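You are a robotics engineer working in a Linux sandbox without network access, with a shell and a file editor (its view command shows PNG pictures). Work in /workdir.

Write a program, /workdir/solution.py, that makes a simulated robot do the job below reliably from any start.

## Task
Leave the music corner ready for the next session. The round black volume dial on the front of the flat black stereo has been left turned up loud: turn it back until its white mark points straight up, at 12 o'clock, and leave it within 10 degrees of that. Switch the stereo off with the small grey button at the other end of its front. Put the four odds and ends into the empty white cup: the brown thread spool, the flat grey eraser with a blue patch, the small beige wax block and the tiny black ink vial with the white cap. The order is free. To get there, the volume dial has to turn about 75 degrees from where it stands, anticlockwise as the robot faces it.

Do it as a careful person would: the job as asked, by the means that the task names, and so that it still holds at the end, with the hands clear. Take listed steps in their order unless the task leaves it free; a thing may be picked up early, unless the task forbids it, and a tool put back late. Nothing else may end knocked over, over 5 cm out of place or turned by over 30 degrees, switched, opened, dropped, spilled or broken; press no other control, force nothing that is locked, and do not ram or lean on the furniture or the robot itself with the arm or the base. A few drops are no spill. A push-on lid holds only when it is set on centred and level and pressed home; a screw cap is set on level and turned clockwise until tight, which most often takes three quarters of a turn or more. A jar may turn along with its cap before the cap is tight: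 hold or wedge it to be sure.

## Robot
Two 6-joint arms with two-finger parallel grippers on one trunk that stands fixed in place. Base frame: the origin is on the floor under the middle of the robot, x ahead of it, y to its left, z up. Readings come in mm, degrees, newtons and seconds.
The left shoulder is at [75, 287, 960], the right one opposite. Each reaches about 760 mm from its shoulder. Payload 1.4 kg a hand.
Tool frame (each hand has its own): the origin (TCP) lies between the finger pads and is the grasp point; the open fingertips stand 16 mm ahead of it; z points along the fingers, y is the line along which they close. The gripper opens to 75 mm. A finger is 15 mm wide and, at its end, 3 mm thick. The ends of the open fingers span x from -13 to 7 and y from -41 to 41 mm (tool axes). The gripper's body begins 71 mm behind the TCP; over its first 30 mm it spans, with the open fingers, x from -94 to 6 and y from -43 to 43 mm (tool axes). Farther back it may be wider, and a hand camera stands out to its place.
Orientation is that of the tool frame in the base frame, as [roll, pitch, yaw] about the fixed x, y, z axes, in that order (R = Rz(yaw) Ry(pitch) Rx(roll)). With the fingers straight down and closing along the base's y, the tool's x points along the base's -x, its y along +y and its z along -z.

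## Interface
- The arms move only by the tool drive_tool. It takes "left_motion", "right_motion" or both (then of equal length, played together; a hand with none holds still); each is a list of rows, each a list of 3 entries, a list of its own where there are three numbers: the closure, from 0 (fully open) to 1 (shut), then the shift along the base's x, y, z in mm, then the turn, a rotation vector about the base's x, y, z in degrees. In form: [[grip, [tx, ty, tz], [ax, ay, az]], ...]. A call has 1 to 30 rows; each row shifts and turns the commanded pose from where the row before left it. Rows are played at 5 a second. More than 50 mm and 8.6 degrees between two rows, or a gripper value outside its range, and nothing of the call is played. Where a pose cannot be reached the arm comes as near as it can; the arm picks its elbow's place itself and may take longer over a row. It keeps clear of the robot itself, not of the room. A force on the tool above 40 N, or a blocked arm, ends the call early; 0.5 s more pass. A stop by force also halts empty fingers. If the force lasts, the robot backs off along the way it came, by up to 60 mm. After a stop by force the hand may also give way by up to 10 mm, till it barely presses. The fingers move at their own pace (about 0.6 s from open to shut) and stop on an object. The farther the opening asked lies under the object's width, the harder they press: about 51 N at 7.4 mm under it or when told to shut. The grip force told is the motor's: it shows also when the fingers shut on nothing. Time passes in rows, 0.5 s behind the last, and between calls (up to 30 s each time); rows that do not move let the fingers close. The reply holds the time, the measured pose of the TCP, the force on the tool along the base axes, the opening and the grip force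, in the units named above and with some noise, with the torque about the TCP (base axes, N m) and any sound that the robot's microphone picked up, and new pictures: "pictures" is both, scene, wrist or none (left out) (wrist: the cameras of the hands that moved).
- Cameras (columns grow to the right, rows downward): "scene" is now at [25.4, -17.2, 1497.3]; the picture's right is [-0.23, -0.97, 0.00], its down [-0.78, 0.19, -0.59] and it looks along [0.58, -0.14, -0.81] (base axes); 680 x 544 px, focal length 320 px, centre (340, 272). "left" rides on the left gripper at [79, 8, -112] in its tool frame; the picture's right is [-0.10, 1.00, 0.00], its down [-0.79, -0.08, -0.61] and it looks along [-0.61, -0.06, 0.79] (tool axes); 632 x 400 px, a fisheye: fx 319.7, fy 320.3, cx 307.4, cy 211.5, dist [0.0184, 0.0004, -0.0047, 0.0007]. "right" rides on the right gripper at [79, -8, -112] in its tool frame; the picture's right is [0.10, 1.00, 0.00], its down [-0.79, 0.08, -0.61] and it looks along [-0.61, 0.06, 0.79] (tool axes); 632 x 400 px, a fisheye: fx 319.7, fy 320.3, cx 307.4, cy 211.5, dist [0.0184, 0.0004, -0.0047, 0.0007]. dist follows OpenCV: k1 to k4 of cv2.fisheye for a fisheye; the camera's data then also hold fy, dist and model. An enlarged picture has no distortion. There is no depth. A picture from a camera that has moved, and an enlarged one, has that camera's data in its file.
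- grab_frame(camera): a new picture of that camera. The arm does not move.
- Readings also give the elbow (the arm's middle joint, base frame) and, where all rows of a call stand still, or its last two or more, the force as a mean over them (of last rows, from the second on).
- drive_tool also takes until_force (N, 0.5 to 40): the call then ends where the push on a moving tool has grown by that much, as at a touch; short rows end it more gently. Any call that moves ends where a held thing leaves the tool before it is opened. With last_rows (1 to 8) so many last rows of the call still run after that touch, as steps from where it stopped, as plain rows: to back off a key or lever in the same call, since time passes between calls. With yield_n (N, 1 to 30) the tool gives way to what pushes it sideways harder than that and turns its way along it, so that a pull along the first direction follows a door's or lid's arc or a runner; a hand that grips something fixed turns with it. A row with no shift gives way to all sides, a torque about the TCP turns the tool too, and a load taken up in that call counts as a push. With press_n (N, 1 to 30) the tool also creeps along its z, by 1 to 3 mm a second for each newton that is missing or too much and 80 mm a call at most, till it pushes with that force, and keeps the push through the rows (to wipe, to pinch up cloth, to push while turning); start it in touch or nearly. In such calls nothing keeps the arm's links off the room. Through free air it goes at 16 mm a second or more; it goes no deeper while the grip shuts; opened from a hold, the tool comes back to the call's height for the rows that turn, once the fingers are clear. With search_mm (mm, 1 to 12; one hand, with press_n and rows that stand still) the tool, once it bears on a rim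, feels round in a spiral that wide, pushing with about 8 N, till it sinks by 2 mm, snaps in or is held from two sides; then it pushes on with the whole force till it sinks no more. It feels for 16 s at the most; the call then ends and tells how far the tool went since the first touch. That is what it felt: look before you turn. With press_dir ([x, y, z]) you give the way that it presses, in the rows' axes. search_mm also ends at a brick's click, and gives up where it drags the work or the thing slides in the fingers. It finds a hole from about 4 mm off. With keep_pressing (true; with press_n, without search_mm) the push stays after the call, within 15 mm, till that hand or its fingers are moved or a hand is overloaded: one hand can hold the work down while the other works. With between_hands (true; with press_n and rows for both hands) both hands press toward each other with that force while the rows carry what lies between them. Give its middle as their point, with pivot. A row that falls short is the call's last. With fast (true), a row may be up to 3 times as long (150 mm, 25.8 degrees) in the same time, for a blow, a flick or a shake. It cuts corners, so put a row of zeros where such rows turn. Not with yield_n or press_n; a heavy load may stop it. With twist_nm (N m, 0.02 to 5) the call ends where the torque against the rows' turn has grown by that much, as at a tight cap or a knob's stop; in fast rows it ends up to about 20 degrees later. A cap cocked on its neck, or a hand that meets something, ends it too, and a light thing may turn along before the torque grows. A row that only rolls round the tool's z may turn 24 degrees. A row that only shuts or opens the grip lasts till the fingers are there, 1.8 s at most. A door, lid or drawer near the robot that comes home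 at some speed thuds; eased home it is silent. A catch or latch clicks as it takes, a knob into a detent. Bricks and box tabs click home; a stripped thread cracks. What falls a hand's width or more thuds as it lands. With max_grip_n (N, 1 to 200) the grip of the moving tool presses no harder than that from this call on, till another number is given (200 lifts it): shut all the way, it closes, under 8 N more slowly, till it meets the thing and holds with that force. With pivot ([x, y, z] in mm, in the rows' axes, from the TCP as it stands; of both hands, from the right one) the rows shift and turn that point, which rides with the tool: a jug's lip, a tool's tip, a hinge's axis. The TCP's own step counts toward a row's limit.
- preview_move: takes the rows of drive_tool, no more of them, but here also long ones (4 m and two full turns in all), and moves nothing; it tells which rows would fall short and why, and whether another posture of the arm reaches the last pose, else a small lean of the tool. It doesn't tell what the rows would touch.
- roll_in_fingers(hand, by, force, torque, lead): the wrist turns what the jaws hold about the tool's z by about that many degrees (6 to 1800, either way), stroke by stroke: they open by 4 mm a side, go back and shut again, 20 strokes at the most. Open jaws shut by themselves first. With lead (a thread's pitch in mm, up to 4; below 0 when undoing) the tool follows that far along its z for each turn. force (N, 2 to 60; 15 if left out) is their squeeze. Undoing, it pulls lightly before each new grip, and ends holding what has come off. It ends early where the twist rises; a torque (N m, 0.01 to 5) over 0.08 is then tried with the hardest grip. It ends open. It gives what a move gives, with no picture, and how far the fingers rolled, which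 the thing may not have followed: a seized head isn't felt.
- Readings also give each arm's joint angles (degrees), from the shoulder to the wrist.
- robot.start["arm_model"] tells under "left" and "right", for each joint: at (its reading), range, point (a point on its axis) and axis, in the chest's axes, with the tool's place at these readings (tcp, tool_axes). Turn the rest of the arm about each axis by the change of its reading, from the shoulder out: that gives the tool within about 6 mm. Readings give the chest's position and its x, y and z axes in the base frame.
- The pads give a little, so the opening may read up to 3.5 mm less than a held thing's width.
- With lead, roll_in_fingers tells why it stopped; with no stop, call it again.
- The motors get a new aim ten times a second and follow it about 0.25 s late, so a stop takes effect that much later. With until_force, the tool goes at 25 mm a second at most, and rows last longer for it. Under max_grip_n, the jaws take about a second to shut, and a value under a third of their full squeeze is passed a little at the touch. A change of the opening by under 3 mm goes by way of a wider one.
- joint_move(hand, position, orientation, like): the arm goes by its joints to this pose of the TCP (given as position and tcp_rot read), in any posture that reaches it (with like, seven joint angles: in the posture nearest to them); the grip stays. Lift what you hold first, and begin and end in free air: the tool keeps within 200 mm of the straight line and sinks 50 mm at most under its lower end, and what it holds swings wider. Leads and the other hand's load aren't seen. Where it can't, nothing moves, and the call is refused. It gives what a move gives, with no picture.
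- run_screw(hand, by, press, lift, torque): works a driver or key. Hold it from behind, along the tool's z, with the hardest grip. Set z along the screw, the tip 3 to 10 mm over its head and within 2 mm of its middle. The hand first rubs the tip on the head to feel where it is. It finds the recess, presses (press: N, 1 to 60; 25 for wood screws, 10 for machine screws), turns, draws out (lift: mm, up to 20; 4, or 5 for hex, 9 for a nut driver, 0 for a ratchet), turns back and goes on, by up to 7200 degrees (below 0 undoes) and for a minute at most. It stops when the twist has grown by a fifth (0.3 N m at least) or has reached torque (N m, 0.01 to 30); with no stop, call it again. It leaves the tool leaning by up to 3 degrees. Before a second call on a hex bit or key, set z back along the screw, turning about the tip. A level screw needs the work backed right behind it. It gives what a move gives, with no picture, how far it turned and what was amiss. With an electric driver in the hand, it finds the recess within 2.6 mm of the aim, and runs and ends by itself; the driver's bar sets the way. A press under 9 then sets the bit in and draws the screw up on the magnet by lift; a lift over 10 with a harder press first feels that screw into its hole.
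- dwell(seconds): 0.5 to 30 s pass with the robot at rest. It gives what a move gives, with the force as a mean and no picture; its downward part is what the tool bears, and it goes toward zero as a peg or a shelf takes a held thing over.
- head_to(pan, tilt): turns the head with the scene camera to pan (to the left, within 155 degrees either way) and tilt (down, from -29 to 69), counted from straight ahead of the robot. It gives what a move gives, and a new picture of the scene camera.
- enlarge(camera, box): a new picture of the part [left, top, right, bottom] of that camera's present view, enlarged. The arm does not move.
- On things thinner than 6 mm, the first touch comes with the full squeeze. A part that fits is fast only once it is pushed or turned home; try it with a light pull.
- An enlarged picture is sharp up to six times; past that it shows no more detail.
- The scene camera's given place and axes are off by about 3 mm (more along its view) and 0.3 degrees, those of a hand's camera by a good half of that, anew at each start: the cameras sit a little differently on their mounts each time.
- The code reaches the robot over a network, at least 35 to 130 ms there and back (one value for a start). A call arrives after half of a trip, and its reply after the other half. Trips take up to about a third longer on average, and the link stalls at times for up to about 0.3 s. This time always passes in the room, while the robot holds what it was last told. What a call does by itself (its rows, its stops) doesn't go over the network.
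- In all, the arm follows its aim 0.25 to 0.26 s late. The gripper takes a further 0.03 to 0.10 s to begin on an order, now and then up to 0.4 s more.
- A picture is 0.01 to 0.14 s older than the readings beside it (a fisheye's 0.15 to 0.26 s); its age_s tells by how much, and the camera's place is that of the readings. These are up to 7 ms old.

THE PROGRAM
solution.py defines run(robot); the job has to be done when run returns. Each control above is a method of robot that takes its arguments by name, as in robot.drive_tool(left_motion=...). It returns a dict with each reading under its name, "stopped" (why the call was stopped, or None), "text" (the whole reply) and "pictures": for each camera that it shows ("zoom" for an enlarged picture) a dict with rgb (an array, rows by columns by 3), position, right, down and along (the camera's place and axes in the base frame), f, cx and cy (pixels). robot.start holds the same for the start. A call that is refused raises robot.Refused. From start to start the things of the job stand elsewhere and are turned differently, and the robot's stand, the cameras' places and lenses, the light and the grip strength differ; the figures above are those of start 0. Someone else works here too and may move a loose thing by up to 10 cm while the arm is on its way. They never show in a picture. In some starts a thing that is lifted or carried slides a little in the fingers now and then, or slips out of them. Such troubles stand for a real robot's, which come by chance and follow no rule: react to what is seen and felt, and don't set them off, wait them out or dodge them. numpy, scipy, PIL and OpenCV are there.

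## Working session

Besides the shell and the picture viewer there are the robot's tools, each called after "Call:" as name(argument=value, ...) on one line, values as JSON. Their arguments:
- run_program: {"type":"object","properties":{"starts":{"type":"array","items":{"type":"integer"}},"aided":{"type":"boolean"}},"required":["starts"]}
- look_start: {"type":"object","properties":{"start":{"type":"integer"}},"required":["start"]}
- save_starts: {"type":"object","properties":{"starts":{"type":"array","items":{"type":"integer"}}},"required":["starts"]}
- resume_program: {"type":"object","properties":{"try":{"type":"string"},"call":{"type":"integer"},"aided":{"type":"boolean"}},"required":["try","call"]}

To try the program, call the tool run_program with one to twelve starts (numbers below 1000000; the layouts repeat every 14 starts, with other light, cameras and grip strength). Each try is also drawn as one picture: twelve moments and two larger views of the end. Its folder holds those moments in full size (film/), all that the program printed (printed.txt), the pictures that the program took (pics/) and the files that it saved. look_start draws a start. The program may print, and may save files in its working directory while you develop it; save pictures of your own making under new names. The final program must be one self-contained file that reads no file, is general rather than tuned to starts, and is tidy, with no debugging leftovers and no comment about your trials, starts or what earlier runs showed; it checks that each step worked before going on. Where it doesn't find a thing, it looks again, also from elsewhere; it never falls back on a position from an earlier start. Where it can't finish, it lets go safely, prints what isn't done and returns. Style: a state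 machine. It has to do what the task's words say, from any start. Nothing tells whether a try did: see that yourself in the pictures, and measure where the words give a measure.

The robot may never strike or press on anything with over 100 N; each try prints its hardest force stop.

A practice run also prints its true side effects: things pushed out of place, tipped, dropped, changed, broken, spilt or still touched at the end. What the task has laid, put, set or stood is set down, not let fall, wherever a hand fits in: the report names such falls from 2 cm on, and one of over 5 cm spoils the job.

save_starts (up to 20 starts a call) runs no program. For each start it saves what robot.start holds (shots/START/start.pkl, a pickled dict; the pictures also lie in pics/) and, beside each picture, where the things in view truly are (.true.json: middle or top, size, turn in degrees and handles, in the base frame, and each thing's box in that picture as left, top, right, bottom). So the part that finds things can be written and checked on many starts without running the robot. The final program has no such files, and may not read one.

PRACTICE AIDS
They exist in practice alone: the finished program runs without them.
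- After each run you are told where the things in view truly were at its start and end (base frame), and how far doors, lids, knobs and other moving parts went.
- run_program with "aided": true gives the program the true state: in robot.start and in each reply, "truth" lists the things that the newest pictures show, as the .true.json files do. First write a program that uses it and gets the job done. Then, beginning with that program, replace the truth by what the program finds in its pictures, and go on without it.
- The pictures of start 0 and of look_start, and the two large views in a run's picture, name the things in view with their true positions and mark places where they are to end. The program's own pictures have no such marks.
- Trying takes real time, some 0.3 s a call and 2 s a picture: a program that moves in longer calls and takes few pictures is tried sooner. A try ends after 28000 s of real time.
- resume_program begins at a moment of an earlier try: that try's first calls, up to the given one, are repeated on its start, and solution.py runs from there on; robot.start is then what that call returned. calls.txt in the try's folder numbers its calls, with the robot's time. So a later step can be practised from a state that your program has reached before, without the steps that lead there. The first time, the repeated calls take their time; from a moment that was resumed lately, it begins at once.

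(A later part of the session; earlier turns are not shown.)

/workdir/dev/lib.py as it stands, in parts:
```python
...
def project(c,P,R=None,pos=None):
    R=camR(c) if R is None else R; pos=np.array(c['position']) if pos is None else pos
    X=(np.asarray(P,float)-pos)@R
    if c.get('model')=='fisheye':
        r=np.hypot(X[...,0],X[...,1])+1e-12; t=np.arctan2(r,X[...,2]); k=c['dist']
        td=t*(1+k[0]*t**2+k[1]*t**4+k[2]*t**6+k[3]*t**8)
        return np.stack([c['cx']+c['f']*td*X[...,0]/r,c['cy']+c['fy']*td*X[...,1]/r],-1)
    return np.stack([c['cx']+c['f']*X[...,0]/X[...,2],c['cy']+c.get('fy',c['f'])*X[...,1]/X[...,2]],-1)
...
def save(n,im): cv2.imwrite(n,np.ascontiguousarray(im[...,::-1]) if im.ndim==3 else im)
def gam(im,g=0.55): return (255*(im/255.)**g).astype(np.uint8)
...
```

Call:
run_program(starts=[30,31,32,33,34,35,36,37,39,40,41,52], aided=true)

```text
start 30: the program ran to its end; ended at 14 s after 14 calls; force stops 0; side effects: none; picture: runs/007_start30/film.png
truly, at the start (base frame, mm): thread spool middle [530.0, 7.0, 778.0], turned -45.0 degrees; mixing cup middle [501.0, -82.0, 796.0], turned 143.0 degrees; eraser middle [614.0, -235.0, 766.0], turned 127.0 degrees; wax block middle [397.0, -95.0, 783.0], turned 15.0 degrees; ink vial middle [474.0, -233.0, 777.0], turned -45.0 degrees; volume dial middle [670.0, -118.0, 786.0], turned to 75.0 degrees (shut -120.0, open 120.0); craft foam sheet middle [354.0, -269.0, 761.0]; vial cap middle [474.0, -233.0, 793.0], turned -45.0 degrees; craft foam sheet middle [233.0, -389.0, 761.0]; blank pulpboard coaster middle [449.0, -421.0, 761.0], turned -40.0 degrees; ink pad middle [368.0, -495.0, 767.0], turned -45.0 degrees; rubber stamp middle [318.0, -551.0, 799.0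], turned -35.0 degrees
truly, at the end (base frame, mm): thread spool middle [530.0, 7.0, 778.0], turned -45.0 degrees; mixing cup middle [501.0, -82.0, 796.0], turned 143.0 degrees; eraser middle [614.0, -235.0, 766.0], turned 127.0 degrees; wax block middle [397.0, -95.0, 783.0], turned 15.0 degrees; ink vial middle [474.0, -233.0, 777.0], turned -45.0 degrees; volume dial middle [670.0, -118.0, 786.0], turned to 75.0 degrees (shut -120.0, open 120.0); stereo power button middle [679.0, 227.0, 786.0], slid to -0.0 (shut 0.0, open 4.0); vial cap middle [474.0, -233.0, 793.0], turned -45.0 degrees; craft foam sheet middle [354.0, -269.0, 761.0]; blank pulpboard coaster middle [449.0, -421.0, 761.0], turned -40.0 degrees; craft foam sheet middle [233.0, -389.0, 761.0]; ink pad middle [368.0, -495.0, 767.0], turned -45.0 degrees; paint bottle middle [587.0, -550.0, 945.0], turned -17.0 degrees; rubber stamp middle [318.0, -551.0, 799.0], turned -35.0 degrees; paint bottle middle [653.0, -537.0, 944.0], turned -17.0 degrees; bottle cap middle [587.0, -550.0, 1019.0], turned -17.0 degrees
truly, parts that move: volume dial turns from -120 (shut) to 120 (open) degrees: 75 at the start, 75 to 75 on the way, 75 at the end; stereo power button slides from 0 (shut) to 4 (open) mm: -0 at the start, -0 to -0 on the way, -0 at the end

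start 31: the program crashed; ended at 5 s after 6 calls; force stops 0; side effects: none; picture: runs/007_start31/film.png
truly, at the start (base frame, mm): thread spool middle [601.0, 7.0, 778.0], turned -45.0 degrees; mixing cup middle [535.0, -34.0, 796.0], turned -41.0 degrees; eraser middle [667.0, -166.0, 766.0], turned -54.0 degrees; wax block middle [521.0, -129.0, 783.0], turned -41.0 degrees; ink vial middle [545.0, -233.0, 777.0], turned -45.0 degrees; volume dial middle [741.0, -118.0, 786.0], turned to 75.0 degrees (shut -120.0, open 120.0); craft foam sheet middle [424.0, -269.0, 761.0]; craft foam sheet middle [304.0, -389.0, 761.0]
truly, at the end (base frame, mm): thread spool middle [601.0, 7.0, 778.0], turned -45.0 degrees; mixing cup middle [535.0, -34.0, 796.0], turned -41.0 degrees; eraser middle [667.0, -166.0, 766.0], turned -54.0 degrees; wax block middle [521.0, -129.0, 783.0], turned -41.0 degrees; ink vial middle [545.0, -233.0, 777.0], turned -45.0 degrees; volume dial middle [741.0, -118.0, 786.0], turned to 75.0 degrees (shut -120.0, open 120.0); stereo power button middle [750.0, 227.0, 786.0], slid to -0.0 (shut 0.0, open 4.0); craft foam sheet middle [304.0, -389.0, 761.0]; craft foam sheet middle [424.0, -269.0, 761.0]; baren middle [74.0, -527.0, 790.0], turned -45.0 degrees; rubber stamp middle [389.0, -551.0, 799.0], turned -35.0 degrees; ink pad middle [439.0, -495.0, 767.0], turned -45.0 degrees; blank pulpboard coaster middle [520.0, -421.0, 761.0], turned -40.0 degrees; paper sheet middle [267.0, -660.0, 760.0]; vial cap middle [545.0, -233.0, 793.0], turned -45.0 degrees; paint bottle middle [606.0, -592.0, 1091.0], turned -26.0 degrees
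truly, parts that move: volume dial turns from -120 (shut) to 120 (open) degrees: 75 at the start, 75 to 75 on the way, 75 at the end; stereo power button slides from 0 (shut) to 4 (open) mm: -0 at the start, -0 to -0 on the way, -0 at the end
Traceback (most recent call last):
  File "solution.py", line 15, in run
    out['button']=zoom_at(robot,c,T['stereo power button']['centre'],6)
                                  ~^^^^^^^^^^^^^^^^^^^^^^^
KeyError: 'stereo power button'

start 32: the program ran to its end; ended at 14 s after 14 calls; force stops 0; side effects: none; picture: runs/007_start32/film.png
truly, at the start (base frame, mm): thread spool middle [530.0, 7.0, 778.0], turned -45.0 degrees; mixing cup middle [532.0, -134.0, 796.0], turned -44.0 degrees; eraser middle [605.0, -192.0, 766.0], turned -127.0 degrees; wax block middle [424.0, -76.0, 783.0], turned -87.0 degrees; ink vial middle [474.0, -233.0, 777.0], turned -45.0 degrees; volume dial middle [670.0, -118.0, 786.0], turned to 75.0 degrees (shut -120.0, open 120.0); stereo power button middle [679.0, 227.0, 786.0], slid to -0.0 (shut 0.0, open 4.0); craft foam sheet middle [354.0, -269.0, 761.0]; vial cap middle [474.0, -233.0, 793.0], turned -45.0 degrees; craft foam sheet middle [233.0, -389.0, 761.0]; blank pulpboard coaster middle [449.0, -421.0, 761.0], turned -40.0 degrees; ink pad middle [368.0, -495.0, 767.0], turned -45.0 degrees
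truly, at the end (base frame, mm): thread spool middle [530.0, 7.0, 778.0], turned -45.0 degrees; mixing cup middle [532.0, -134.0, 796.0], turned -44.0 degrees; eraser middle [605.0, -192.0, 766.0], turned -127.0 degrees; wax block middle [424.0, -76.0, 783.0], turned -87.0 degrees; ink vial middle [474.0, -233.0, 777.0], turned -45.0 degrees; volume dial middle [670.0, -118.0, 786.0], turned to 75.0 degrees (shut -120.0, open 120.0); stereo power button middle [679.0, 227.0, 786.0], slid to -0.0 (shut 0.0, open 4.0); vial cap middle [474.0, -233.0, 793.0], turned -45.0 degrees; craft foam sheet middle [354.0, -269.0, 761.0]; blank pulpboard coaster middle [449.0, -421.0, 761.0], turned -40.0 degrees; craft foam sheet middle [233.0, -389.0, 761.0]; ink pad middle [368.0, -495.0, 767.0], turned -45.0 degrees; paint bottle middle [587.0, -550.0, 945.0], turned -17.0 degrees; rubber stamp middle [318.0, -551.0, 799.0], turned -35.0 degrees; paint bottle middle [653.0, -537.0, 944.0], turned -17.0 degrees; bottle cap middle [587.0, -550.0, 1019.0], turned -17.0 degrees
truly, parts that move: volume dial turns from -120 (shut) to 120 (open) degrees: 75 at the start, 75 to 75 on the way, 75 at the end; stereo power button slides from 0 (shut) to 4 (open) mm: -0 at the start, -0 to -0 on the way, -0 at the end

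start 33: the program ran to its end; ended at 15 s after 14 calls; force stops 0; side effects: none; picture: runs/007_start33/film.png
truly, at the start (base frame, mm): thread spool middle [566.0, -28.0, 778.0], turned -45.0 degrees; mixing cup middle [511.0, -85.0, 796.0], turned -118.0 degrees; eraser middle [603.0, -232.0, 766.0], turned 12.0 degrees; wax block middle [450.0, -148.0, 783.0], turned -35.0 degrees; ink vial middle [509.0, -268.0, 777.0], turned -45.0 degrees; volume dial middle [706.0, -153.0, 786.0], turned to 75.0 degrees (shut -120.0, open 120.0); stereo power button middle [714.0, 192.0, 786.0], slid to -0.0 (shut 0.0, open 4.0); craft foam sheet middle [389.0, -304.0, 761.0]; vial cap middle [509.0, -269.0, 793.0], turned -45.0 degrees; craft foam sheet middle [269.0, -424.0, 761.0]; blank pulpboard coaster middle [485.0, -456.0, 761.0], turned -40.0 degrees; ink pad middle [403.0, -530.0, 767.0], turned -45.0 degrees
truly, at the end (base frame, mm): thread spool middle [566.0, -28.0, 778.0], turned -45.0 degrees; mixing cup middle [511.0, -85.0, 796.0], turned -118.0 degrees; eraser middle [603.0, -232.0, 766.0], turned 12.0 degrees; wax block middle [450.0, -148.0, 783.0], turned -35.0 degrees; ink vial middle [509.0, -268.0, 777.0], turned -45.0 degrees; volume dial middle [706.0, -153.0, 786.0], turned to 75.0 degrees (shut -120.0, open 120.0); stereo power button middle [714.0, 192.0, 786.0], slid to -0.0 (shut 0.0, open 4.0); vial cap middle [509.0, -269.0, 793.0], turned -45.0 degrees; craft foam sheet middle [389.0, -304.0, 761.0]; blank pulpboard coaster middle [485.0, -456.0, 761.0], turned -40.0 degrees; craft foam sheet middle [269.0, -424.0, 761.0]; ink pad middle [403.0, -530.0, 767.0], turned -45.0 degrees; paint bottle middle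 [622.0, -585.0, 945.0], turned -17.0 degrees; rubber stamp middle [354.0, -587.0, 799.0], turned -35.0 degrees; paint bottle middle [688.0, -573.0, 944.0], turned -17.0 degrees; bottle cap middle [622.0, -585.0, 1019.0], turned -17.0 degrees
truly, parts that move: volume dial turns from -120 (shut) to 120 (open) degrees: 75 at the start, 75 to 75 on the way, 75 at the end; stereo power button slides from 0 (shut) to 4 (open) mm: -0 at the start, -0 to -0 on the way, -0 at the end

start 34: the program ran to its end; ended at 15 s after 14 calls; force stops 0; side effects: none; picture: runs/007_start34/film.png
truly, at the start (base frame, mm): thread spool middle [601.0, 7.0, 778.0], turned -45.0 degrees; mixing cup middle [557.0, -63.0, 796.0], turned -148.0 degrees; eraser middle [587.0, -280.0, 766.0], turned 162.0 degrees; wax block middle [508.0, -168.0, 783.0], turned 86.0 degrees; ink vial middle [545.0, -233.0, 777.0], turned -45.0 degrees; volume dial middle [741.0, -118.0, 786.0], turned to 75.0 degrees (shut -120.0, open 120.0); craft foam sheet middle [424.0, -269.0, 761.0]; craft foam sheet middle [304.0, -389.0, 761.0]; vial cap middle [545.0, -233.0, 793.0], turned -45.0 degrees; blank pulpboard coaster middle [520.0, -421.0, 761.0], turned -40.0 degrees; ink pad middle [439.0, -495.0, 767.0], turned -45.0 degrees; rubber stamp middle [389.0, -551.0, 799.0], turned -35.0 degrees
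truly, at the end (base frame, mm): thread spool middle [601.0, 7.0, 778.0], turned -45.0 degrees; mixing cup middle [557.0, -63.0, 796.0], turned -148.0 degrees; eraser middle [587.0, -280.0, 766.0], turned 162.0 degrees; wax block middle [508.0, -168.0, 783.0], turned 86.0 degrees; ink vial middle [545.0, -233.0, 777.0], turned -45.0 degrees; volume dial middle [741.0, -118.0, 786.0], turned to 75.0 degrees (shut -120.0, open 120.0); stereo power button middle [750.0, 227.0, 786.0], slid to -0.0 (shut 0.0, open 4.0); vial cap middle [545.0, -233.0, 793.0], turned -45.0 degrees; craft foam sheet middle [424.0, -269.0, 761.0]; blank pulpboard coaster middle [520.0, -421.0, 761.0], turned -40.0 degrees; craft foam sheet middle [304.0, -389.0, 761.0]; ink pad middle [439.0, -495.0, 767.0], turned -45.0 degrees; paint bottle middle [658.0, -550.0, 945.0], turned -17.0 degrees; rubber stamp middle [389.0, -551.0, 799.0], turned -35.0 degrees; paint bottle middle [723.0, -537.0, 944.0], turned -17.0 degrees; bottle cap middle [658.0, -550.0, 1019.0], turned -17.0 degrees
truly, parts that move: volume dial turns from -120 (shut) to 120 (open) degrees: 75 at the start, 75 to 75 on the way, 75 at the end; stereo power button slides from 0 (shut) to 4 (open) mm: -0 at the start, -0 to -0 on the way, -0 at the end

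start 35: the program crashed; ended at 5 s after 6 calls; force stops 0; side effects: none; picture: runs/007_start35/film.png
truly, at the start (base frame, mm): thread spool middle [566.0, -28.0, 778.0], turned -45.0 degrees; mixing cup middle [549.0, -139.0, 796.0], turned -84.0 degrees; eraser middle [712.0, -250.0, 766.0], turned 20.0 degrees; wax block middle [488.0, -214.0, 783.0], turned 76.0 degrees; ink vial middle [509.0, -269.0, 777.0], turned -45.0 degrees; volume dial middle [705.0, -153.0, 786.0], turned to 75.0 degrees (shut -120.0, open 120.0); craft foam sheet middle [389.0, -304.0, 761.0]; vial cap middle [509.0, -269.0, 793.0], turned -45.0 degrees; craft foam sheet middle [269.0, -424.0, 761.0]; blank pulpboard coaster middle [484.0, -456.0, 761.0], turned -40.0 degrees; ink pad middle [403.0, -530.0, 767.0], turned -45.0 degrees; rubber stamp middle [354.0, -587.0, 799.0], turned -35.0 degrees
truly, at the end (base frame, mm): thread spool middle [566.0, -28.0, 778.0], turned -45.0 degrees; mixing cup middle [549.0, -139.0, 796.0], turned -84.0 degrees; eraser middle [712.0, -250.0, 766.0], turned 20.0 degrees; wax block middle [488.0, -214.0, 783.0], turned 76.0 degrees; ink vial middle [509.0, -269.0, 777.0], turned -45.0 degrees; volume dial middle [705.0, -153.0, 786.0], turned to 75.0 degrees (shut -120.0, open 120.0); stereo power button middle [714.0, 192.0, 786.0], slid to -0.0 (shut 0.0, open 4.0); craft foam sheet middle [269.0, -424.0, 761.0]; craft foam sheet middle [389.0, -304.0, 761.0]; rubber stamp middle [354.0, -587.0, 799.0], turned -35.0 degrees; ink pad middle [403.0, -530.0, 767.0], turned -45.0 degrees; blank pulpboard coaster middle [484.0, -456.0, 761.0], turned -40.0 degrees; vial cap middle [509.0, -269.0, 793.0], turned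 -45.0 degrees; baren middle [39.0, -562.0, 790.0], turned -45.0 degrees; paper sheet middle [231.0, -695.0, 760.0]; paint bottle middle [570.0, -628.0, 1091.0], turned -26.0 degrees
truly, parts that move: volume dial turns from -120 (shut) to 120 (open) degrees: 75 at the start, 75 to 75 on the way, 75 at the end; stereo power button slides from 0 (shut) to 4 (open) mm: -0 at the start, -0 to -0 on the way, -0 at the end
Traceback (most recent call last):
  File "solution.py", line 15, in run
    out['button']=zoom_at(robot,c,T['stereo power button']['centre'],6)
                                  ~^^^^^^^^^^^^^^^^^^^^^^^
KeyError: 'stereo power button'

start 36: the program ran to its end; ended at 13 s after 14 calls; force stops 0; side effects: none; picture: runs/007_start36/film.png
truly, at the start (base frame, mm): thread spool middle [566.0, 43.0, 778.0], turned -45.0 degrees; mixing cup middle [580.0, -72.0, 796.0], turned -110.0 degrees; eraser middle [714.0, -174.0, 766.0], turned 0.0 degrees; wax block middle [461.0, -157.0, 783.0], turned -49.0 degrees; ink vial middle [509.0, -198.0, 777.0], turned -45.0 degrees; volume dial middle [705.0, -82.0, 786.0], turned to 75.0 degrees (shut -120.0, open 120.0); craft foam sheet middle [389.0, -233.0, 761.0]; craft foam sheet middle [269.0, -353.0, 761.0]; vial cap middle [509.0, -198.0, 793.0], turned -45.0 degrees; blank pulpboard coaster middle [485.0, -385.0, 761.0], turned -40.0 degrees; ink pad middle [403.0, -459.0, 767.0], turned -45.0 degrees; rubber stamp middle [354.0, -516.0, 799.0], turned -35.0 degrees
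truly, at the end (base frame, mm): thread spool middle [566.0, 43.0, 778.0], turned -45.0 degrees; mixing cup middle [580.0, -72.0, 796.0], turned -110.0 degrees; eraser middle [714.0, -174.0, 766.0], turned 0.0 degrees; wax block middle [461.0, -157.0, 783.0], turned -49.0 degrees; ink vial middle [509.0, -198.0, 777.0], turned -45.0 degrees; volume dial middle [705.0, -82.0, 786.0], turned to 75.0 degrees (shut -120.0, open 120.0); stereo power button middle [714.0, 263.0, 786.0], slid to -0.0 (shut 0.0, open 4.0); vial cap middle [509.0, -198.0, 793.0], turned -45.0 degrees; craft foam sheet middle [389.0, -233.0, 761.0]; blank pulpboard coaster middle [485.0, -385.0, 761.0], turned -40.0 degrees; craft foam sheet middle [269.0, -353.0, 761.0]; ink pad middle [403.0, -459.0, 767.0], turned -45.0 degrees; paint bottle middle [622.0, -514.0, 945.0], turned -17.0 degrees; rubber stamp middle [354.0, -516.0, 799.0], turned -35.0 degrees; paint bottle middle [688.0, -502.0, 944.0], turned -17.0 degrees; bottle cap middle [622.0, -514.0, 1019.0], turned -17.0 degrees
truly, parts that move: volume dial turns from -120 (shut) to 120 (open) degrees: 75 at the start, 75 to 75 on the way, 75 at the end; stereo power button slides from 0 (shut) to 4 (open) mm: -0 at the start, -0 to -0 on the way, -0 at the end

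start 37: the program ran to its end; ended at 15 s after 14 calls; force stops 0; side effects: none; picture: runs/007_start37/film.png
truly, at the start (base frame, mm): thread spool middle [530.0, 7.0, 778.0], turned -45.0 degrees; mixing cup middle [525.0, -148.0, 796.0], turned 144.0 degrees; eraser middle [634.0, -306.0, 766.0], turned -160.0 degrees; wax block middle [441.0, -61.0, 783.0], turned 14.0 degrees; ink vial middle [474.0, -233.0, 777.0], turned -45.0 degrees; volume dial middle [670.0, -118.0, 786.0], turned to 75.0 degrees (shut -120.0, open 120.0); stereo power button middle [679.0, 227.0, 786.0], slid to -0.0 (shut 0.0, open 4.0); craft foam sheet middle [354.0, -269.0, 761.0]; vial cap middle [474.0, -233.0, 793.0], turned -45.0 degrees; craft foam sheet middle [233.0, -389.0, 761.0]; blank pulpboard coaster middle [449.0, -421.0, 761.0], turned -40.0 degrees; ink pad middle [368.0, -495.0, 767.0], turned -45.0 degrees; rubber stamp middle [318.0, -552.0, 799.0], turned -35.0 degrees; bottle cap middle [587.0, -550.0, 1019.0], turned -17.0 degrees; paint bottle middle [587.0, -550.0, 945.0], turned -17.0 degrees; paint bottle middle [535.0, -593.0, 1091.0], turned -26.0 degrees
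truly, at the end (base frame, mm): thread spool middle [530.0, 7.0, 778.0], turned -45.0 degrees; mixing cup middle [525.0, -148.0, 796.0], turned 144.0 degrees; eraser middle [634.0, -306.0, 766.0], turned -160.0 degrees; wax block middle [441.0, -61.0, 783.0], turned 14.0 degrees; ink vial middle [474.0, -233.0, 777.0], turned -45.0 degrees; volume dial middle [670.0, -118.0, 786.0], turned to 75.0 degrees (shut -120.0, open 120.0); stereo power button middle [679.0, 227.0, 786.0], slid to -0.0 (shut 0.0, open 4.0); vial cap middle [474.0, -233.0, 793.0], turned -45.0 degrees; craft foam sheet middle [354.0, -269.0, 761.0]; blank pulpboard coaster middle [449.0, -421.0, 761.0], turned -40.0 degrees; craft foam sheet middle [233.0, -389.0, 761.0]; ink pad middle [368.0, -495.0, 767.0], turned -45.0 degrees; paint bottle middle [587.0, -550.0, 945.0], turned -17.0 degrees; rubber stamp middle [318.0, -552.0, 799.0], turned -35.0 degrees; paint bottle middle [653.0, -538.0, 944.0], turned -17.0 degrees; bottle cap middle [587.0, -550.0, 1019.0], turned -17.0 degrees
truly, parts that move: volume dial turns from -120 (shut) to 120 (open) degrees: 75 at the start, 75 to 75 on the way, 75 at the end; stereo power button slides from 0 (shut) to 4 (open) mm: -0 at the start, -0 to -0 on the way, -0 at the end

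start 39: the program crashed; ended at 5 s after 6 calls; force stops 0; side effects: none; picture: runs/007_start39/film.png
truly, at the start (base frame, mm): thread spool middle [566.0, -28.0, 778.0], turned -45.0 degrees; mixing cup middle [495.0, -95.0, 796.0], turned -82.0 degrees; eraser middle [634.0, -201.0, 766.0], turned 113.0 degrees; wax block middle [446.0, -182.0, 783.0], turned 84.0 degrees; ink vial middle [509.0, -268.0, 777.0], turned -45.0 degrees; volume dial middle [706.0, -153.0, 786.0], turned to 75.0 degrees (shut -120.0, open 120.0); craft foam sheet middle [389.0, -304.0, 761.0]; vial cap middle [509.0, -269.0, 793.0], turned -45.0 degrees; craft foam sheet middle [269.0, -424.0, 761.0]; blank pulpboard coaster middle [485.0, -456.0, 761.0], turned -40.0 degrees
truly, at the end (base frame, mm): thread spool middle [566.0, -28.0, 778.0], turned -45.0 degrees; mixing cup middle [495.0, -95.0, 796.0], turned -82.0 degrees; eraser middle [634.0, -201.0, 766.0], turned 113.0 degrees; wax block middle [446.0, -182.0, 783.0], turned 84.0 degrees; ink vial middle [509.0, -268.0, 777.0], turned -45.0 degrees; volume dial middle [706.0, -153.0, 786.0], turned to 75.0 degrees (shut -120.0, open 120.0); stereo power button middle [714.0, 192.0, 786.0], slid to -0.0 (shut 0.0, open 4.0); craft foam sheet middle [269.0, -424.0, 761.0]; craft foam sheet middle [389.0, -304.0, 761.0]; ink pad middle [403.0, -530.0, 767.0], turned -45.0 degrees; rubber stamp middle [354.0, -587.0, 799.0], turned -35.0 degrees; vial cap middle [509.0, -269.0, 793.0], turned -45.0 degrees; blank pulpboard coaster middle [485.0, -456.0, 761.0], turned -40.0 degrees; baren middle [39.0, -562.0, 790.0], turned -45.0 degrees; paper sheet middle [232.0, -695.0, 760.0]; paint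 bottle middle [570.0, -628.0, 1091.0], turned -26.0 degrees
truly, parts that move: volume dial turns from -120 (shut) to 120 (open) degrees: 75 at the start, 75 to 75 on the way, 75 at the end; stereo power button slides from 0 (shut) to 4 (open) mm: -0 at the start, -0 to -0 on the way, -0 at the end
Traceback (most recent call last):
  File "solution.py", line 15, in run
    out['button']=zoom_at(robot,c,T['stereo power button']['centre'],6)
                                  ~^^^^^^^^^^^^^^^^^^^^^^^
KeyError: 'stereo power button'

start 40: the program ran to its end; ended at 14 s after 14 calls; force stops 0; side effects: none; picture: runs/007_start40/film.png
truly, at the start (base frame, mm): thread spool middle [566.0, -28.0, 778.0], turned -45.0 degrees; mixing cup middle [555.0, -172.0, 796.0], turned 2.0 degrees; eraser middle [611.0, -343.0, 766.0], turned 38.0 degrees; wax block middle [467.0, -78.0, 783.0], turned 69.0 degrees; ink vial middle [509.0, -268.0, 777.0], turned -45.0 degrees; volume dial middle [706.0, -153.0, 786.0], turned to 75.0 degrees (shut -120.0, open 120.0); stereo power button middle [714.0, 192.0, 786.0], slid to -0.0 (shut 0.0, open 4.0); craft foam sheet middle [389.0, -304.0, 761.0]; vial cap middle [509.0, -269.0, 793.0], turned -45.0 degrees; craft foam sheet middle [269.0, -424.0, 761.0]; blank pulpboard coaster middle [485.0, -456.0, 761.0], turned -40.0 degrees
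truly, at the end (base frame, mm): thread spool middle [566.0, -28.0, 778.0], turned -45.0 degrees; mixing cup middle [555.0, -172.0, 796.0], turned 2.0 degrees; eraser middle [611.0, -343.0, 766.0], turned 38.0 degrees; wax block middle [467.0, -78.0, 783.0], turned 69.0 degrees; ink vial middle [509.0, -268.0, 777.0], turned -45.0 degrees; volume dial middle [706.0, -153.0, 786.0], turned to 75.0 degrees (shut -120.0, open 120.0); stereo power button middle [714.0, 192.0, 786.0], slid to -0.0 (shut 0.0, open 4.0); vial cap middle [509.0, -269.0, 793.0], turned -45.0 degrees; craft foam sheet middle [389.0, -304.0, 761.0]; blank pulpboard coaster middle [485.0, -456.0, 761.0], turned -40.0 degrees; craft foam sheet middle [269.0, -424.0, 761.0]; ink pad middle [403.0, -530.0, 767.0], turned -45.0 degrees; paint bottle middle [622.0, -585.0, 945.0], turned -17.0 degrees; rubber stamp middle [354.0, -587.0, 799.0], turned -35.0 degrees; paint bottle middle [688.0, -573.0, 944.0], turned -17.0 degrees; bottle cap middle [622.0, -585.0, 1019.0], turned -17.0 degrees
truly, parts that move: volume dial turns from -120 (shut) to 120 (open) degrees: 75 at the start, 75 to 75 on the way, 75 at the end; stereo power button slides from 0 (shut) to 4 (open) mm: -0 at the start, -0 to -0 on the way, -0 at the end

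start 41: the program crashed; ended at 4 s after 6 calls; force stops 0; side effects: none; picture: runs/007_start41/film.png
truly, at the start (base frame, mm): thread spool middle [530.0, 7.0, 778.0], turned -45.0 degrees; mixing cup middle [513.0, -145.0, 796.0], turned -177.0 degrees; eraser middle [555.0, -248.0, 766.0], turned 102.0 degrees; wax block middle [408.0, -109.0, 783.0], turned 165.0 degrees; ink vial middle [474.0, -233.0, 777.0], turned -45.0 degrees; volume dial middle [670.0, -118.0, 786.0], turned to 75.0 degrees (shut -120.0, open 120.0); stereo power button middle [679.0, 227.0, 786.0], slid to -0.0 (shut 0.0, open 4.0); craft foam sheet middle [354.0, -269.0, 761.0]; vial cap middle [474.0, -233.0, 793.0], turned -45.0 degrees; craft foam sheet middle [233.0, -389.0, 761.0]; blank pulpboard coaster middle [449.0, -421.0, 761.0], turned -40.0 degrees; ink pad middle [368.0, -495.0, 767.0], turned -45.0 degrees; rubber stamp middle [318.0, -551.0, 799.0], turned -35.0 degrees
truly, at the end (base frame, mm): thread spool middle [530.0, 7.0, 778.0], turned -45.0 degrees; mixing cup middle [513.0, -145.0, 796.0], turned -177.0 degrees; eraser middle [555.0, -248.0, 766.0], turned 102.0 degrees; wax block middle [408.0, -109.0, 783.0], turned 165.0 degrees; ink vial middle [474.0, -233.0, 777.0], turned -45.0 degrees; volume dial middle [670.0, -118.0, 786.0], turned to 75.0 degrees (shut -120.0, open 120.0); stereo power button middle [679.0, 227.0, 786.0], slid to -0.0 (shut 0.0, open 4.0); craft foam sheet middle [233.0, -389.0, 761.0]; craft foam sheet middle [354.0, -269.0, 761.0]; ink pad middle [368.0, -495.0, 767.0], turned -45.0 degrees; rubber stamp middle [318.0, -551.0, 799.0], turned -35.0 degrees; blank pulpboard coaster middle [449.0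, -421.0, 761.0], turned -40.0 degrees; vial cap middle [474.0, -233.0, 793.0], turned -45.0 degrees; baren middle [4.0, -527.0, 790.0], turned -45.0 degrees; paper sheet middle [196.0, -660.0, 760.0]; paint bottle middle [535.0, -592.0, 1091.0], turned -26.0 degrees
truly, parts that move: volume dial turns from -120 (shut) to 120 (open) degrees: 75 at the start, 75 to 75 on the way, 75 at the end; stereo power button slides from 0 (shut) to 4 (open) mm: -0 at the start, -0 to -0 on the way, -0 at the end
Traceback (most recent call last):
  File "solution.py", line 15, in run
    out['button']=zoom_at(robot,c,T['stereo power button']['centre'],6)
                                  ~^^^^^^^^^^^^^^^^^^^^^^^
KeyError: 'stereo power button'

start 52: the program crashed; ended at 5 s after 6 calls; force stops 0; side effects: none; picture: runs/007_start52/film.png
truly, at the start (base frame, mm): thread spool middle [601.0, 7.0, 778.0], turned -45.0 degrees; mixing cup middle [593.0, -102.0, 796.0], turned 144.0 degrees; wax block middle [489.0, -159.0, 783.0], turned -102.0 degrees; ink vial middle [545.0, -233.0, 777.0], turned -45.0 degrees; volume dial middle [741.0, -118.0, 786.0], turned to 75.0 degrees (shut -120.0, open 120.0); craft foam sheet middle [424.0, -269.0, 761.0]; vial cap middle [545.0, -233.0, 793.0], turned -45.0 degrees; craft foam sheet middle [304.0, -389.0, 761.0]; blank pulpboard coaster middle [520.0, -421.0, 761.0], turned -40.0 degrees
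truly, at the end (base frame, mm): thread spool middle [601.0, 7.0, 778.0], turned -45.0 degrees; mixing cup middle [593.0, -102.0, 796.0], turned 144.0 degrees; eraser middle [709.0, -331.0, 766.0], turned 155.0 degrees; wax block middle [489.0, -159.0, 783.0], turned -102.0 degrees; ink vial middle [545.0, -233.0, 777.0], turned -45.0 degrees; volume dial middle [741.0, -118.0, 786.0], turned to 75.0 degrees (shut -120.0, open 120.0); stereo power button middle [750.0, 227.0, 786.0], slid to -0.0 (shut 0.0, open 4.0); craft foam sheet middle [304.0, -389.0, 761.0]; craft foam sheet middle [424.0, -269.0, 761.0]; rubber stamp middle [389.0, -551.0, 799.0], turned -35.0 degrees; baren middle [74.0, -527.0, 790.0], turned -45.0 degrees; ink pad middle [439.0, -495.0, 767.0], turned -45.0 degrees; blank pulpboard coaster middle [520.0, -421.0, 761.0], turned -40.0 degrees; paper sheet middle [267.0, -660.0, 760.0]; vial cap middle [545.0, -233.0, 793.0], turned -45.0 degrees; paint bottle middle [606.0, -592.0, 1091.0], turned -26.0 degrees
truly, parts that move: volume dial turns from -120 (shut) to 120 (open) degrees: 75 at the start, 75 to 75 on the way, 75 at the end; stereo power button slides from 0 (shut) to 4 (open) mm: -0 at the start, -0 to -0 on the way, -0 at the end
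Traceback (most recent call last):
  File "solution.py", line 15, in run
    out['button']=zoom_at(robot,c,T['stereo power button']['centre'],6)
                                  ~^^^^^^^^^^^^^^^^^^^^^^^
KeyError: 'stereo power button'
```

```bash
cd /workdir/dev; cat >> geo.py <<'EOF'
import glob,os,re
def loadpic(f):
    c=json.load(open(f[:-4]+'.json')); c={k:(np.array(v) if isinstance(v,list) else v) for k,v in c.items()}
    c['rgb']=cv2.imread(f)[...,::-1].copy(); return c
def zooms(run): return [loadpic(f) for f in sorted(glob.glob(run+'/pics/*_zoom.png'))]
RUNS=sorted(glob.glob('/workdir/runs/005_*')+glob.glob('/workdir/runs/007_*'))
def startof(run): return int(re.search(r'start(\d+)',run).group(1))
_lay=layout
def layout(s):
    th=_lay(s); D=np.array(th['volume dial']['centre'])
    th.setdefault('stereo power button',{'centre':list(D+[8.5,345,0])})
    th.setdefault('eraser',{'centre':[714.,-174,766],'yaw':0.,'size':[22,45,12]})
    return th
EOF
cat > t8.py <<'EOF'
from geo import *
rows=[]
for run in RUNS:
    Z=zooms(run); th=layout(startof(run)); c=Z[1]; ims=[]
    for n,cc in (('thread spool',c),('wax block',c),('ink vial',c),('eraser',c),('volume dial',Z[2]),('stereo power button',Z[0])):
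        u=project(cc,th[n]['centre']); w=cc['f']/1000*36
        M=np.array([[w/50,0,u[0]-w],[0,w/50,u[1]-w]])
        ims.append(cv2.warpAffine(cc['rgb'],M,(100,100),flags=cv2.WARP_INVERSE_MAP|cv2.INTER_CUBIC))
    rows.append(np.vstack(ims))
save('o.png',np.hstack(rows))
EOF
python3 t8.py
```

```text
(no output)
```

View /workdir/dev/o.png

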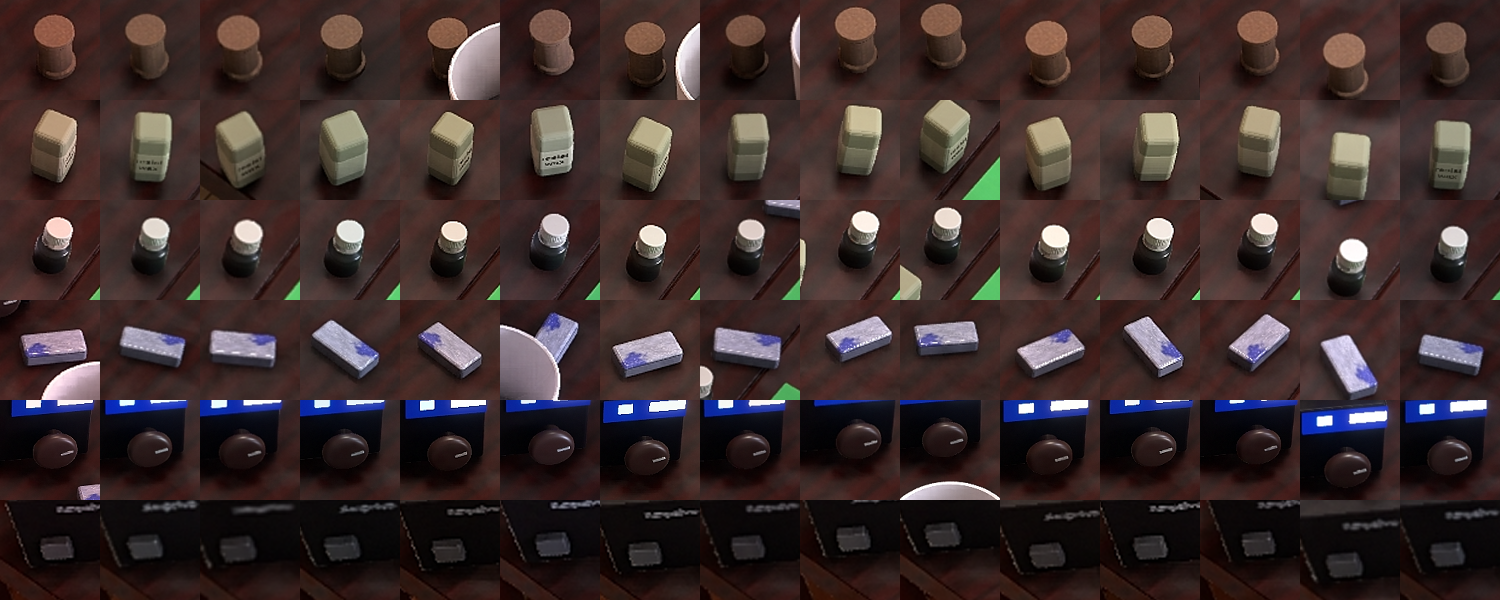

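```bash
cd /workdir/dev; cat > t9.py <<'EOF'
from geo import *
np.set_printoptions(precision=2,suppress=True,linewidth=200)
def feat(v): v=np.log(np.asarray(v,float)+6); return np.stack([v[...,1],v[...,0]-v[...,1],v[...,2]-v[...,1]],-1)
def patch(c,P,r=3):
    u=project(c,P).astype(int)
    if not(r<u[0]<c['rgb'].shape[1]-r and r<u[1]<c['rgb'].shape[0]-r): return np.full(3,np.nan)
    return np.median(c['rgb'][u[1]-r:u[1]+r+1,u[0]-r:u[0]+r+1].reshape(-1,3),0)
for run in RUNS:
    th=layout(startof(run)); D=np.array(th['volume dial']['centre'])
    cams=[('s',zooms(run)[1])]+[('h',loadpic(f)) for f in sorted(glob.glob(run+'/pics/*_right.png'))[2:3]]
    for k,c in cams:
        g=np.array([(x,y,760) for x in range(-220,0,6) for y in range(-120,60,6)])+[D[0],D[1],0]
        u=project(c,g).astype(int); H,W=c['rgb'].shape[:2]; ok=(u>0).all(1)&(u[:,0]<W)&(u[:,1]<H)
        px=c['rgb'][u[ok,1],u[ok,0]].astype(float); f=feat(px); desk=np.median(f[f[:,1]>0.15],0)
        w=np.percentile(px,97,axis=0)
        o=[feat(patch(c,np.array(th[n]['centre'])+[0,0,dz]))-desk for n,dz in (('thread spool',14),('wax block',15),('eraser',5),('ink vial',19))]
        print(startof(run),k,desk,'white',feat(w)-desk,*o)
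EOF
python3 t9.py
```

```text
0 s [ 3.81  0.46 -0.06] white [ 1.6  -0.33  0.12] [ 0.76  0.01 -0.16] [ 1.24 -0.28 -0.15] [ 1.19 -0.28  0.21] [ 1.58 -0.28  0.01]
0 h [ 3.3   0.36 -0.04] white [ 1.84 -0.36  0.15] [ 0.89 -0.04 -0.14] [ 1.5  -0.36 -0.14] [ 1.22 -0.3   0.13] [ 1.7  -0.3   0.01]
10 s [ 3.87  0.35 -0.05] white [ 1.55 -0.35  0.1 ] [ 0.72 -0.03 -0.17] [ 1.25 -0.32 -0.14] [ 1.23 -0.32  0.18] [ 1.54 -0.31  0.01]
10 h [ 3.56  0.43 -0.09] white [ 1.62 -0.35  0.12] [ 0.25 -0.41  0.07] [ 1.06 -0.31 -0.17] [ 1.15 -0.33  0.2 ] [ 1.53 -0.3   0.01]
15 s [ 3.85  0.41 -0.07] white [ 1.29 -0.35  0.17] [ 0.78 -0.06 -0.16] [ 1.19 -0.34 -0.15] [ 1.25 -0.35  0.2 ] [ 1.59 -0.34  0.03]
15 h [ 3.56  0.49 -0.07] white [ 1.49 -0.42  0.14] [ 0.13 -0.31  0.04] [ 0.93 -0.47 -0.14] [ 0.11 -0.14  0.02] [nan nan nan]
30 s [ 3.95  0.31 -0.05] white [ 1.32 -0.32  0.12] [ 0.7  -0.02 -0.18] [ 1.19 -0.3  -0.14] [ 1.2  -0.3   0.19] [ 1.5  -0.31  0.02]
30 h [ 3.18  0.42 -0.08] white [ 1.68 -0.4   0.14] [ 0.81 -0.11 -0.17] [ 1.28 -0.36 -0.15] [ 1.34 -0.38  0.22] [ 1.7  -0.35  0.03]
31 s [ 3.91  0.39 -0.1 ] white [ 1.26 -0.32  0.13] [ 0.67 -0.03 -0.16] [ 1.24 -0.31 -0.14] [ 1.22 -0.32  0.18] [ 1.52 -0.31  0.02]
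32 s [3.69 0.37 0.02] white [ 1.82 -0.37 -0.  ] [ 0.84 -0.05 -0.16] [ 1.42 -0.36 -0.13] [ 1.35 -0.34  0.18] [ 1.65 -0.32 -0.  ]
32 h [3.4  0.43 0.  ] white [ 2.11 -0.43  0.05] [ 0.03  0.01 -0.03] [ 1.33 -0.39 -0.19] [ 1.21 -0.3   0.09] [0.03 0.05 0.  ]
33 s [ 3.99  0.36 -0.09] white [ 1.33 -0.31  0.13] [ 0.64 -0.01 -0.17] [ 1.22 -0.3  -0.13] [ 1.2  -0.29  0.18] [ 1.47 -0.31  0.03]
33 h [ 3.61  0.41 -0.11] white [ 1.3  -0.31  0.18] [ 0.22 -0.31  0.13] [ 0.98 -0.29 -0.15] [ 1.2  -0.3   0.21] [ 1.51 -0.29  0.02]
34 s [ 3.71  0.4  -0.05] white [ 1.41 -0.35  0.12] [ 0.74 -0.07 -0.17] [ 1.39 -0.35 -0.13] [ 1.35 -0.34  0.2 ] [ 1.64 -0.33  0.02]
34 h [ 3.37  0.46 -0.04] white [ 1.39 -0.44 -0.01] [ 1.11 -0.39  0.13] [ 1.29 -0.5  -0.12] [ 1.51 -0.43  0.18] [ 1.57 -0.48  0.03]
35 s [ 3.99  0.35 -0.07] white [ 1.4  -0.31  0.13] [ 0.71 -0.01 -0.15] [ 0.64 -0.34 -0.19] [ 0.69 -0.34  0.61] [ 0.41 -0.22 -0.09]
36 s [ 3.91  0.35 -0.07] white [ 1.41 -0.31  0.11] [ 0.31 -0.08 -0.13] [ 1.08 -0.38 -0.13] [ 0.31 -0.32  0.28] [ 1.09 -0.33  0.03]
36 h [ 3.4   0.43 -0.07] white [ 1.62 -0.39  0.14] [ 0.1  -0.16 -0.09] [ 1.21 -0.48 -0.14] [ 0.47 -0.51  0.03] [ 1.33 -0.43  0.04]
37 s [ 3.97  0.35 -0.08] white [ 1.32 -0.28  0.1 ] [ 0.77  0.01 -0.17] [ 1.19 -0.26 -0.14] [ 1.15 -0.28  0.18] [ 1.55 -0.31  0.02]
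37 h [ 3.56  0.36 -0.07] white [ 1.52 -0.32  0.1 ] [-0.12  0.08 -0.07] [ 1.05 -0.36 -0.13] [nan nan nan] [-0.38  0.31 -0.02]
39 s [ 3.91  0.38 -0.07] white [ 1.38 -0.31  0.13] [ 0.74 -0.05 -0.17] [ 1.34 -0.33 -0.13] [ 1.28 -0.34  0.17] [ 1.57 -0.33  0.04]
40 s [ 3.97  0.36 -0.06] white [ 1.29 -0.3   0.13] [ 0.7   0.01 -0.16] [ 0.51 -0.24 -0.23] [ 0.98 -0.29  0.37] [ 0.5  -0.26 -0.09]
40 h [ 3.56  0.37 -0.03] white [ 1.49 -0.33  0.12] [ 0.75 -0.05 -0.16] [ 1.15 -0.33 -0.13] [nan nan nan] [ 1.49 -0.3   0.01]
41 s [ 3.99  0.33 -0.03] white [ 1.37 -0.3   0.11] [ 0.82 -0.05 -0.15] [ 1.28 -0.3  -0.14] [ 1.38 -0.3   0.16] [ 0.04  0.11 -0.  ]
52 s [3.74 0.35 0.  ] white [ 1.61 -0.32  0.08] [ 0.81 -0.06 -0.17] [ 1.38 -0.34 -0.15] [ 1.32 -0.34  0.17] [ 1.67 -0.32 -0.  ]
```

```bash
cd /workdir/dev; cat > t10.py <<'EOF'
from geo import *
o=pickle.load(open('../runs/005_start0/out.pkl','rb')); o2=pickle.load(open('../runs/005_start15/out.pkl','rb'))
def crop(c,P,w,flip=False):
    u=project(c,P); M=np.array([[w/200,0,u[0]-w],[0,w/200,u[1]-w]])
    im=gam(cv2.warpAffine(c['rgb'],M,(400,400),flags=cv2.WARP_INVERSE_MAP|cv2.INTER_CUBIC),0.6)
    return im[::-1,::-1] if flip else im
D=o['truth']['volume dial']['centre']; B=o['truth']['stereo power button']['centre']
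ims=[crop(o['dial'],D,70),crop(o['views'][9][2]['pictures']['right'],D,60,1),crop(o2['views'][9][2]['pictures']['right'],o2['truth']['volume dial']['centre'],60,1),crop(o['button'],B,70)]
save('o.png',np.hstack(ims))
EOF
python3 t10.py
```

```text
(no output)
```

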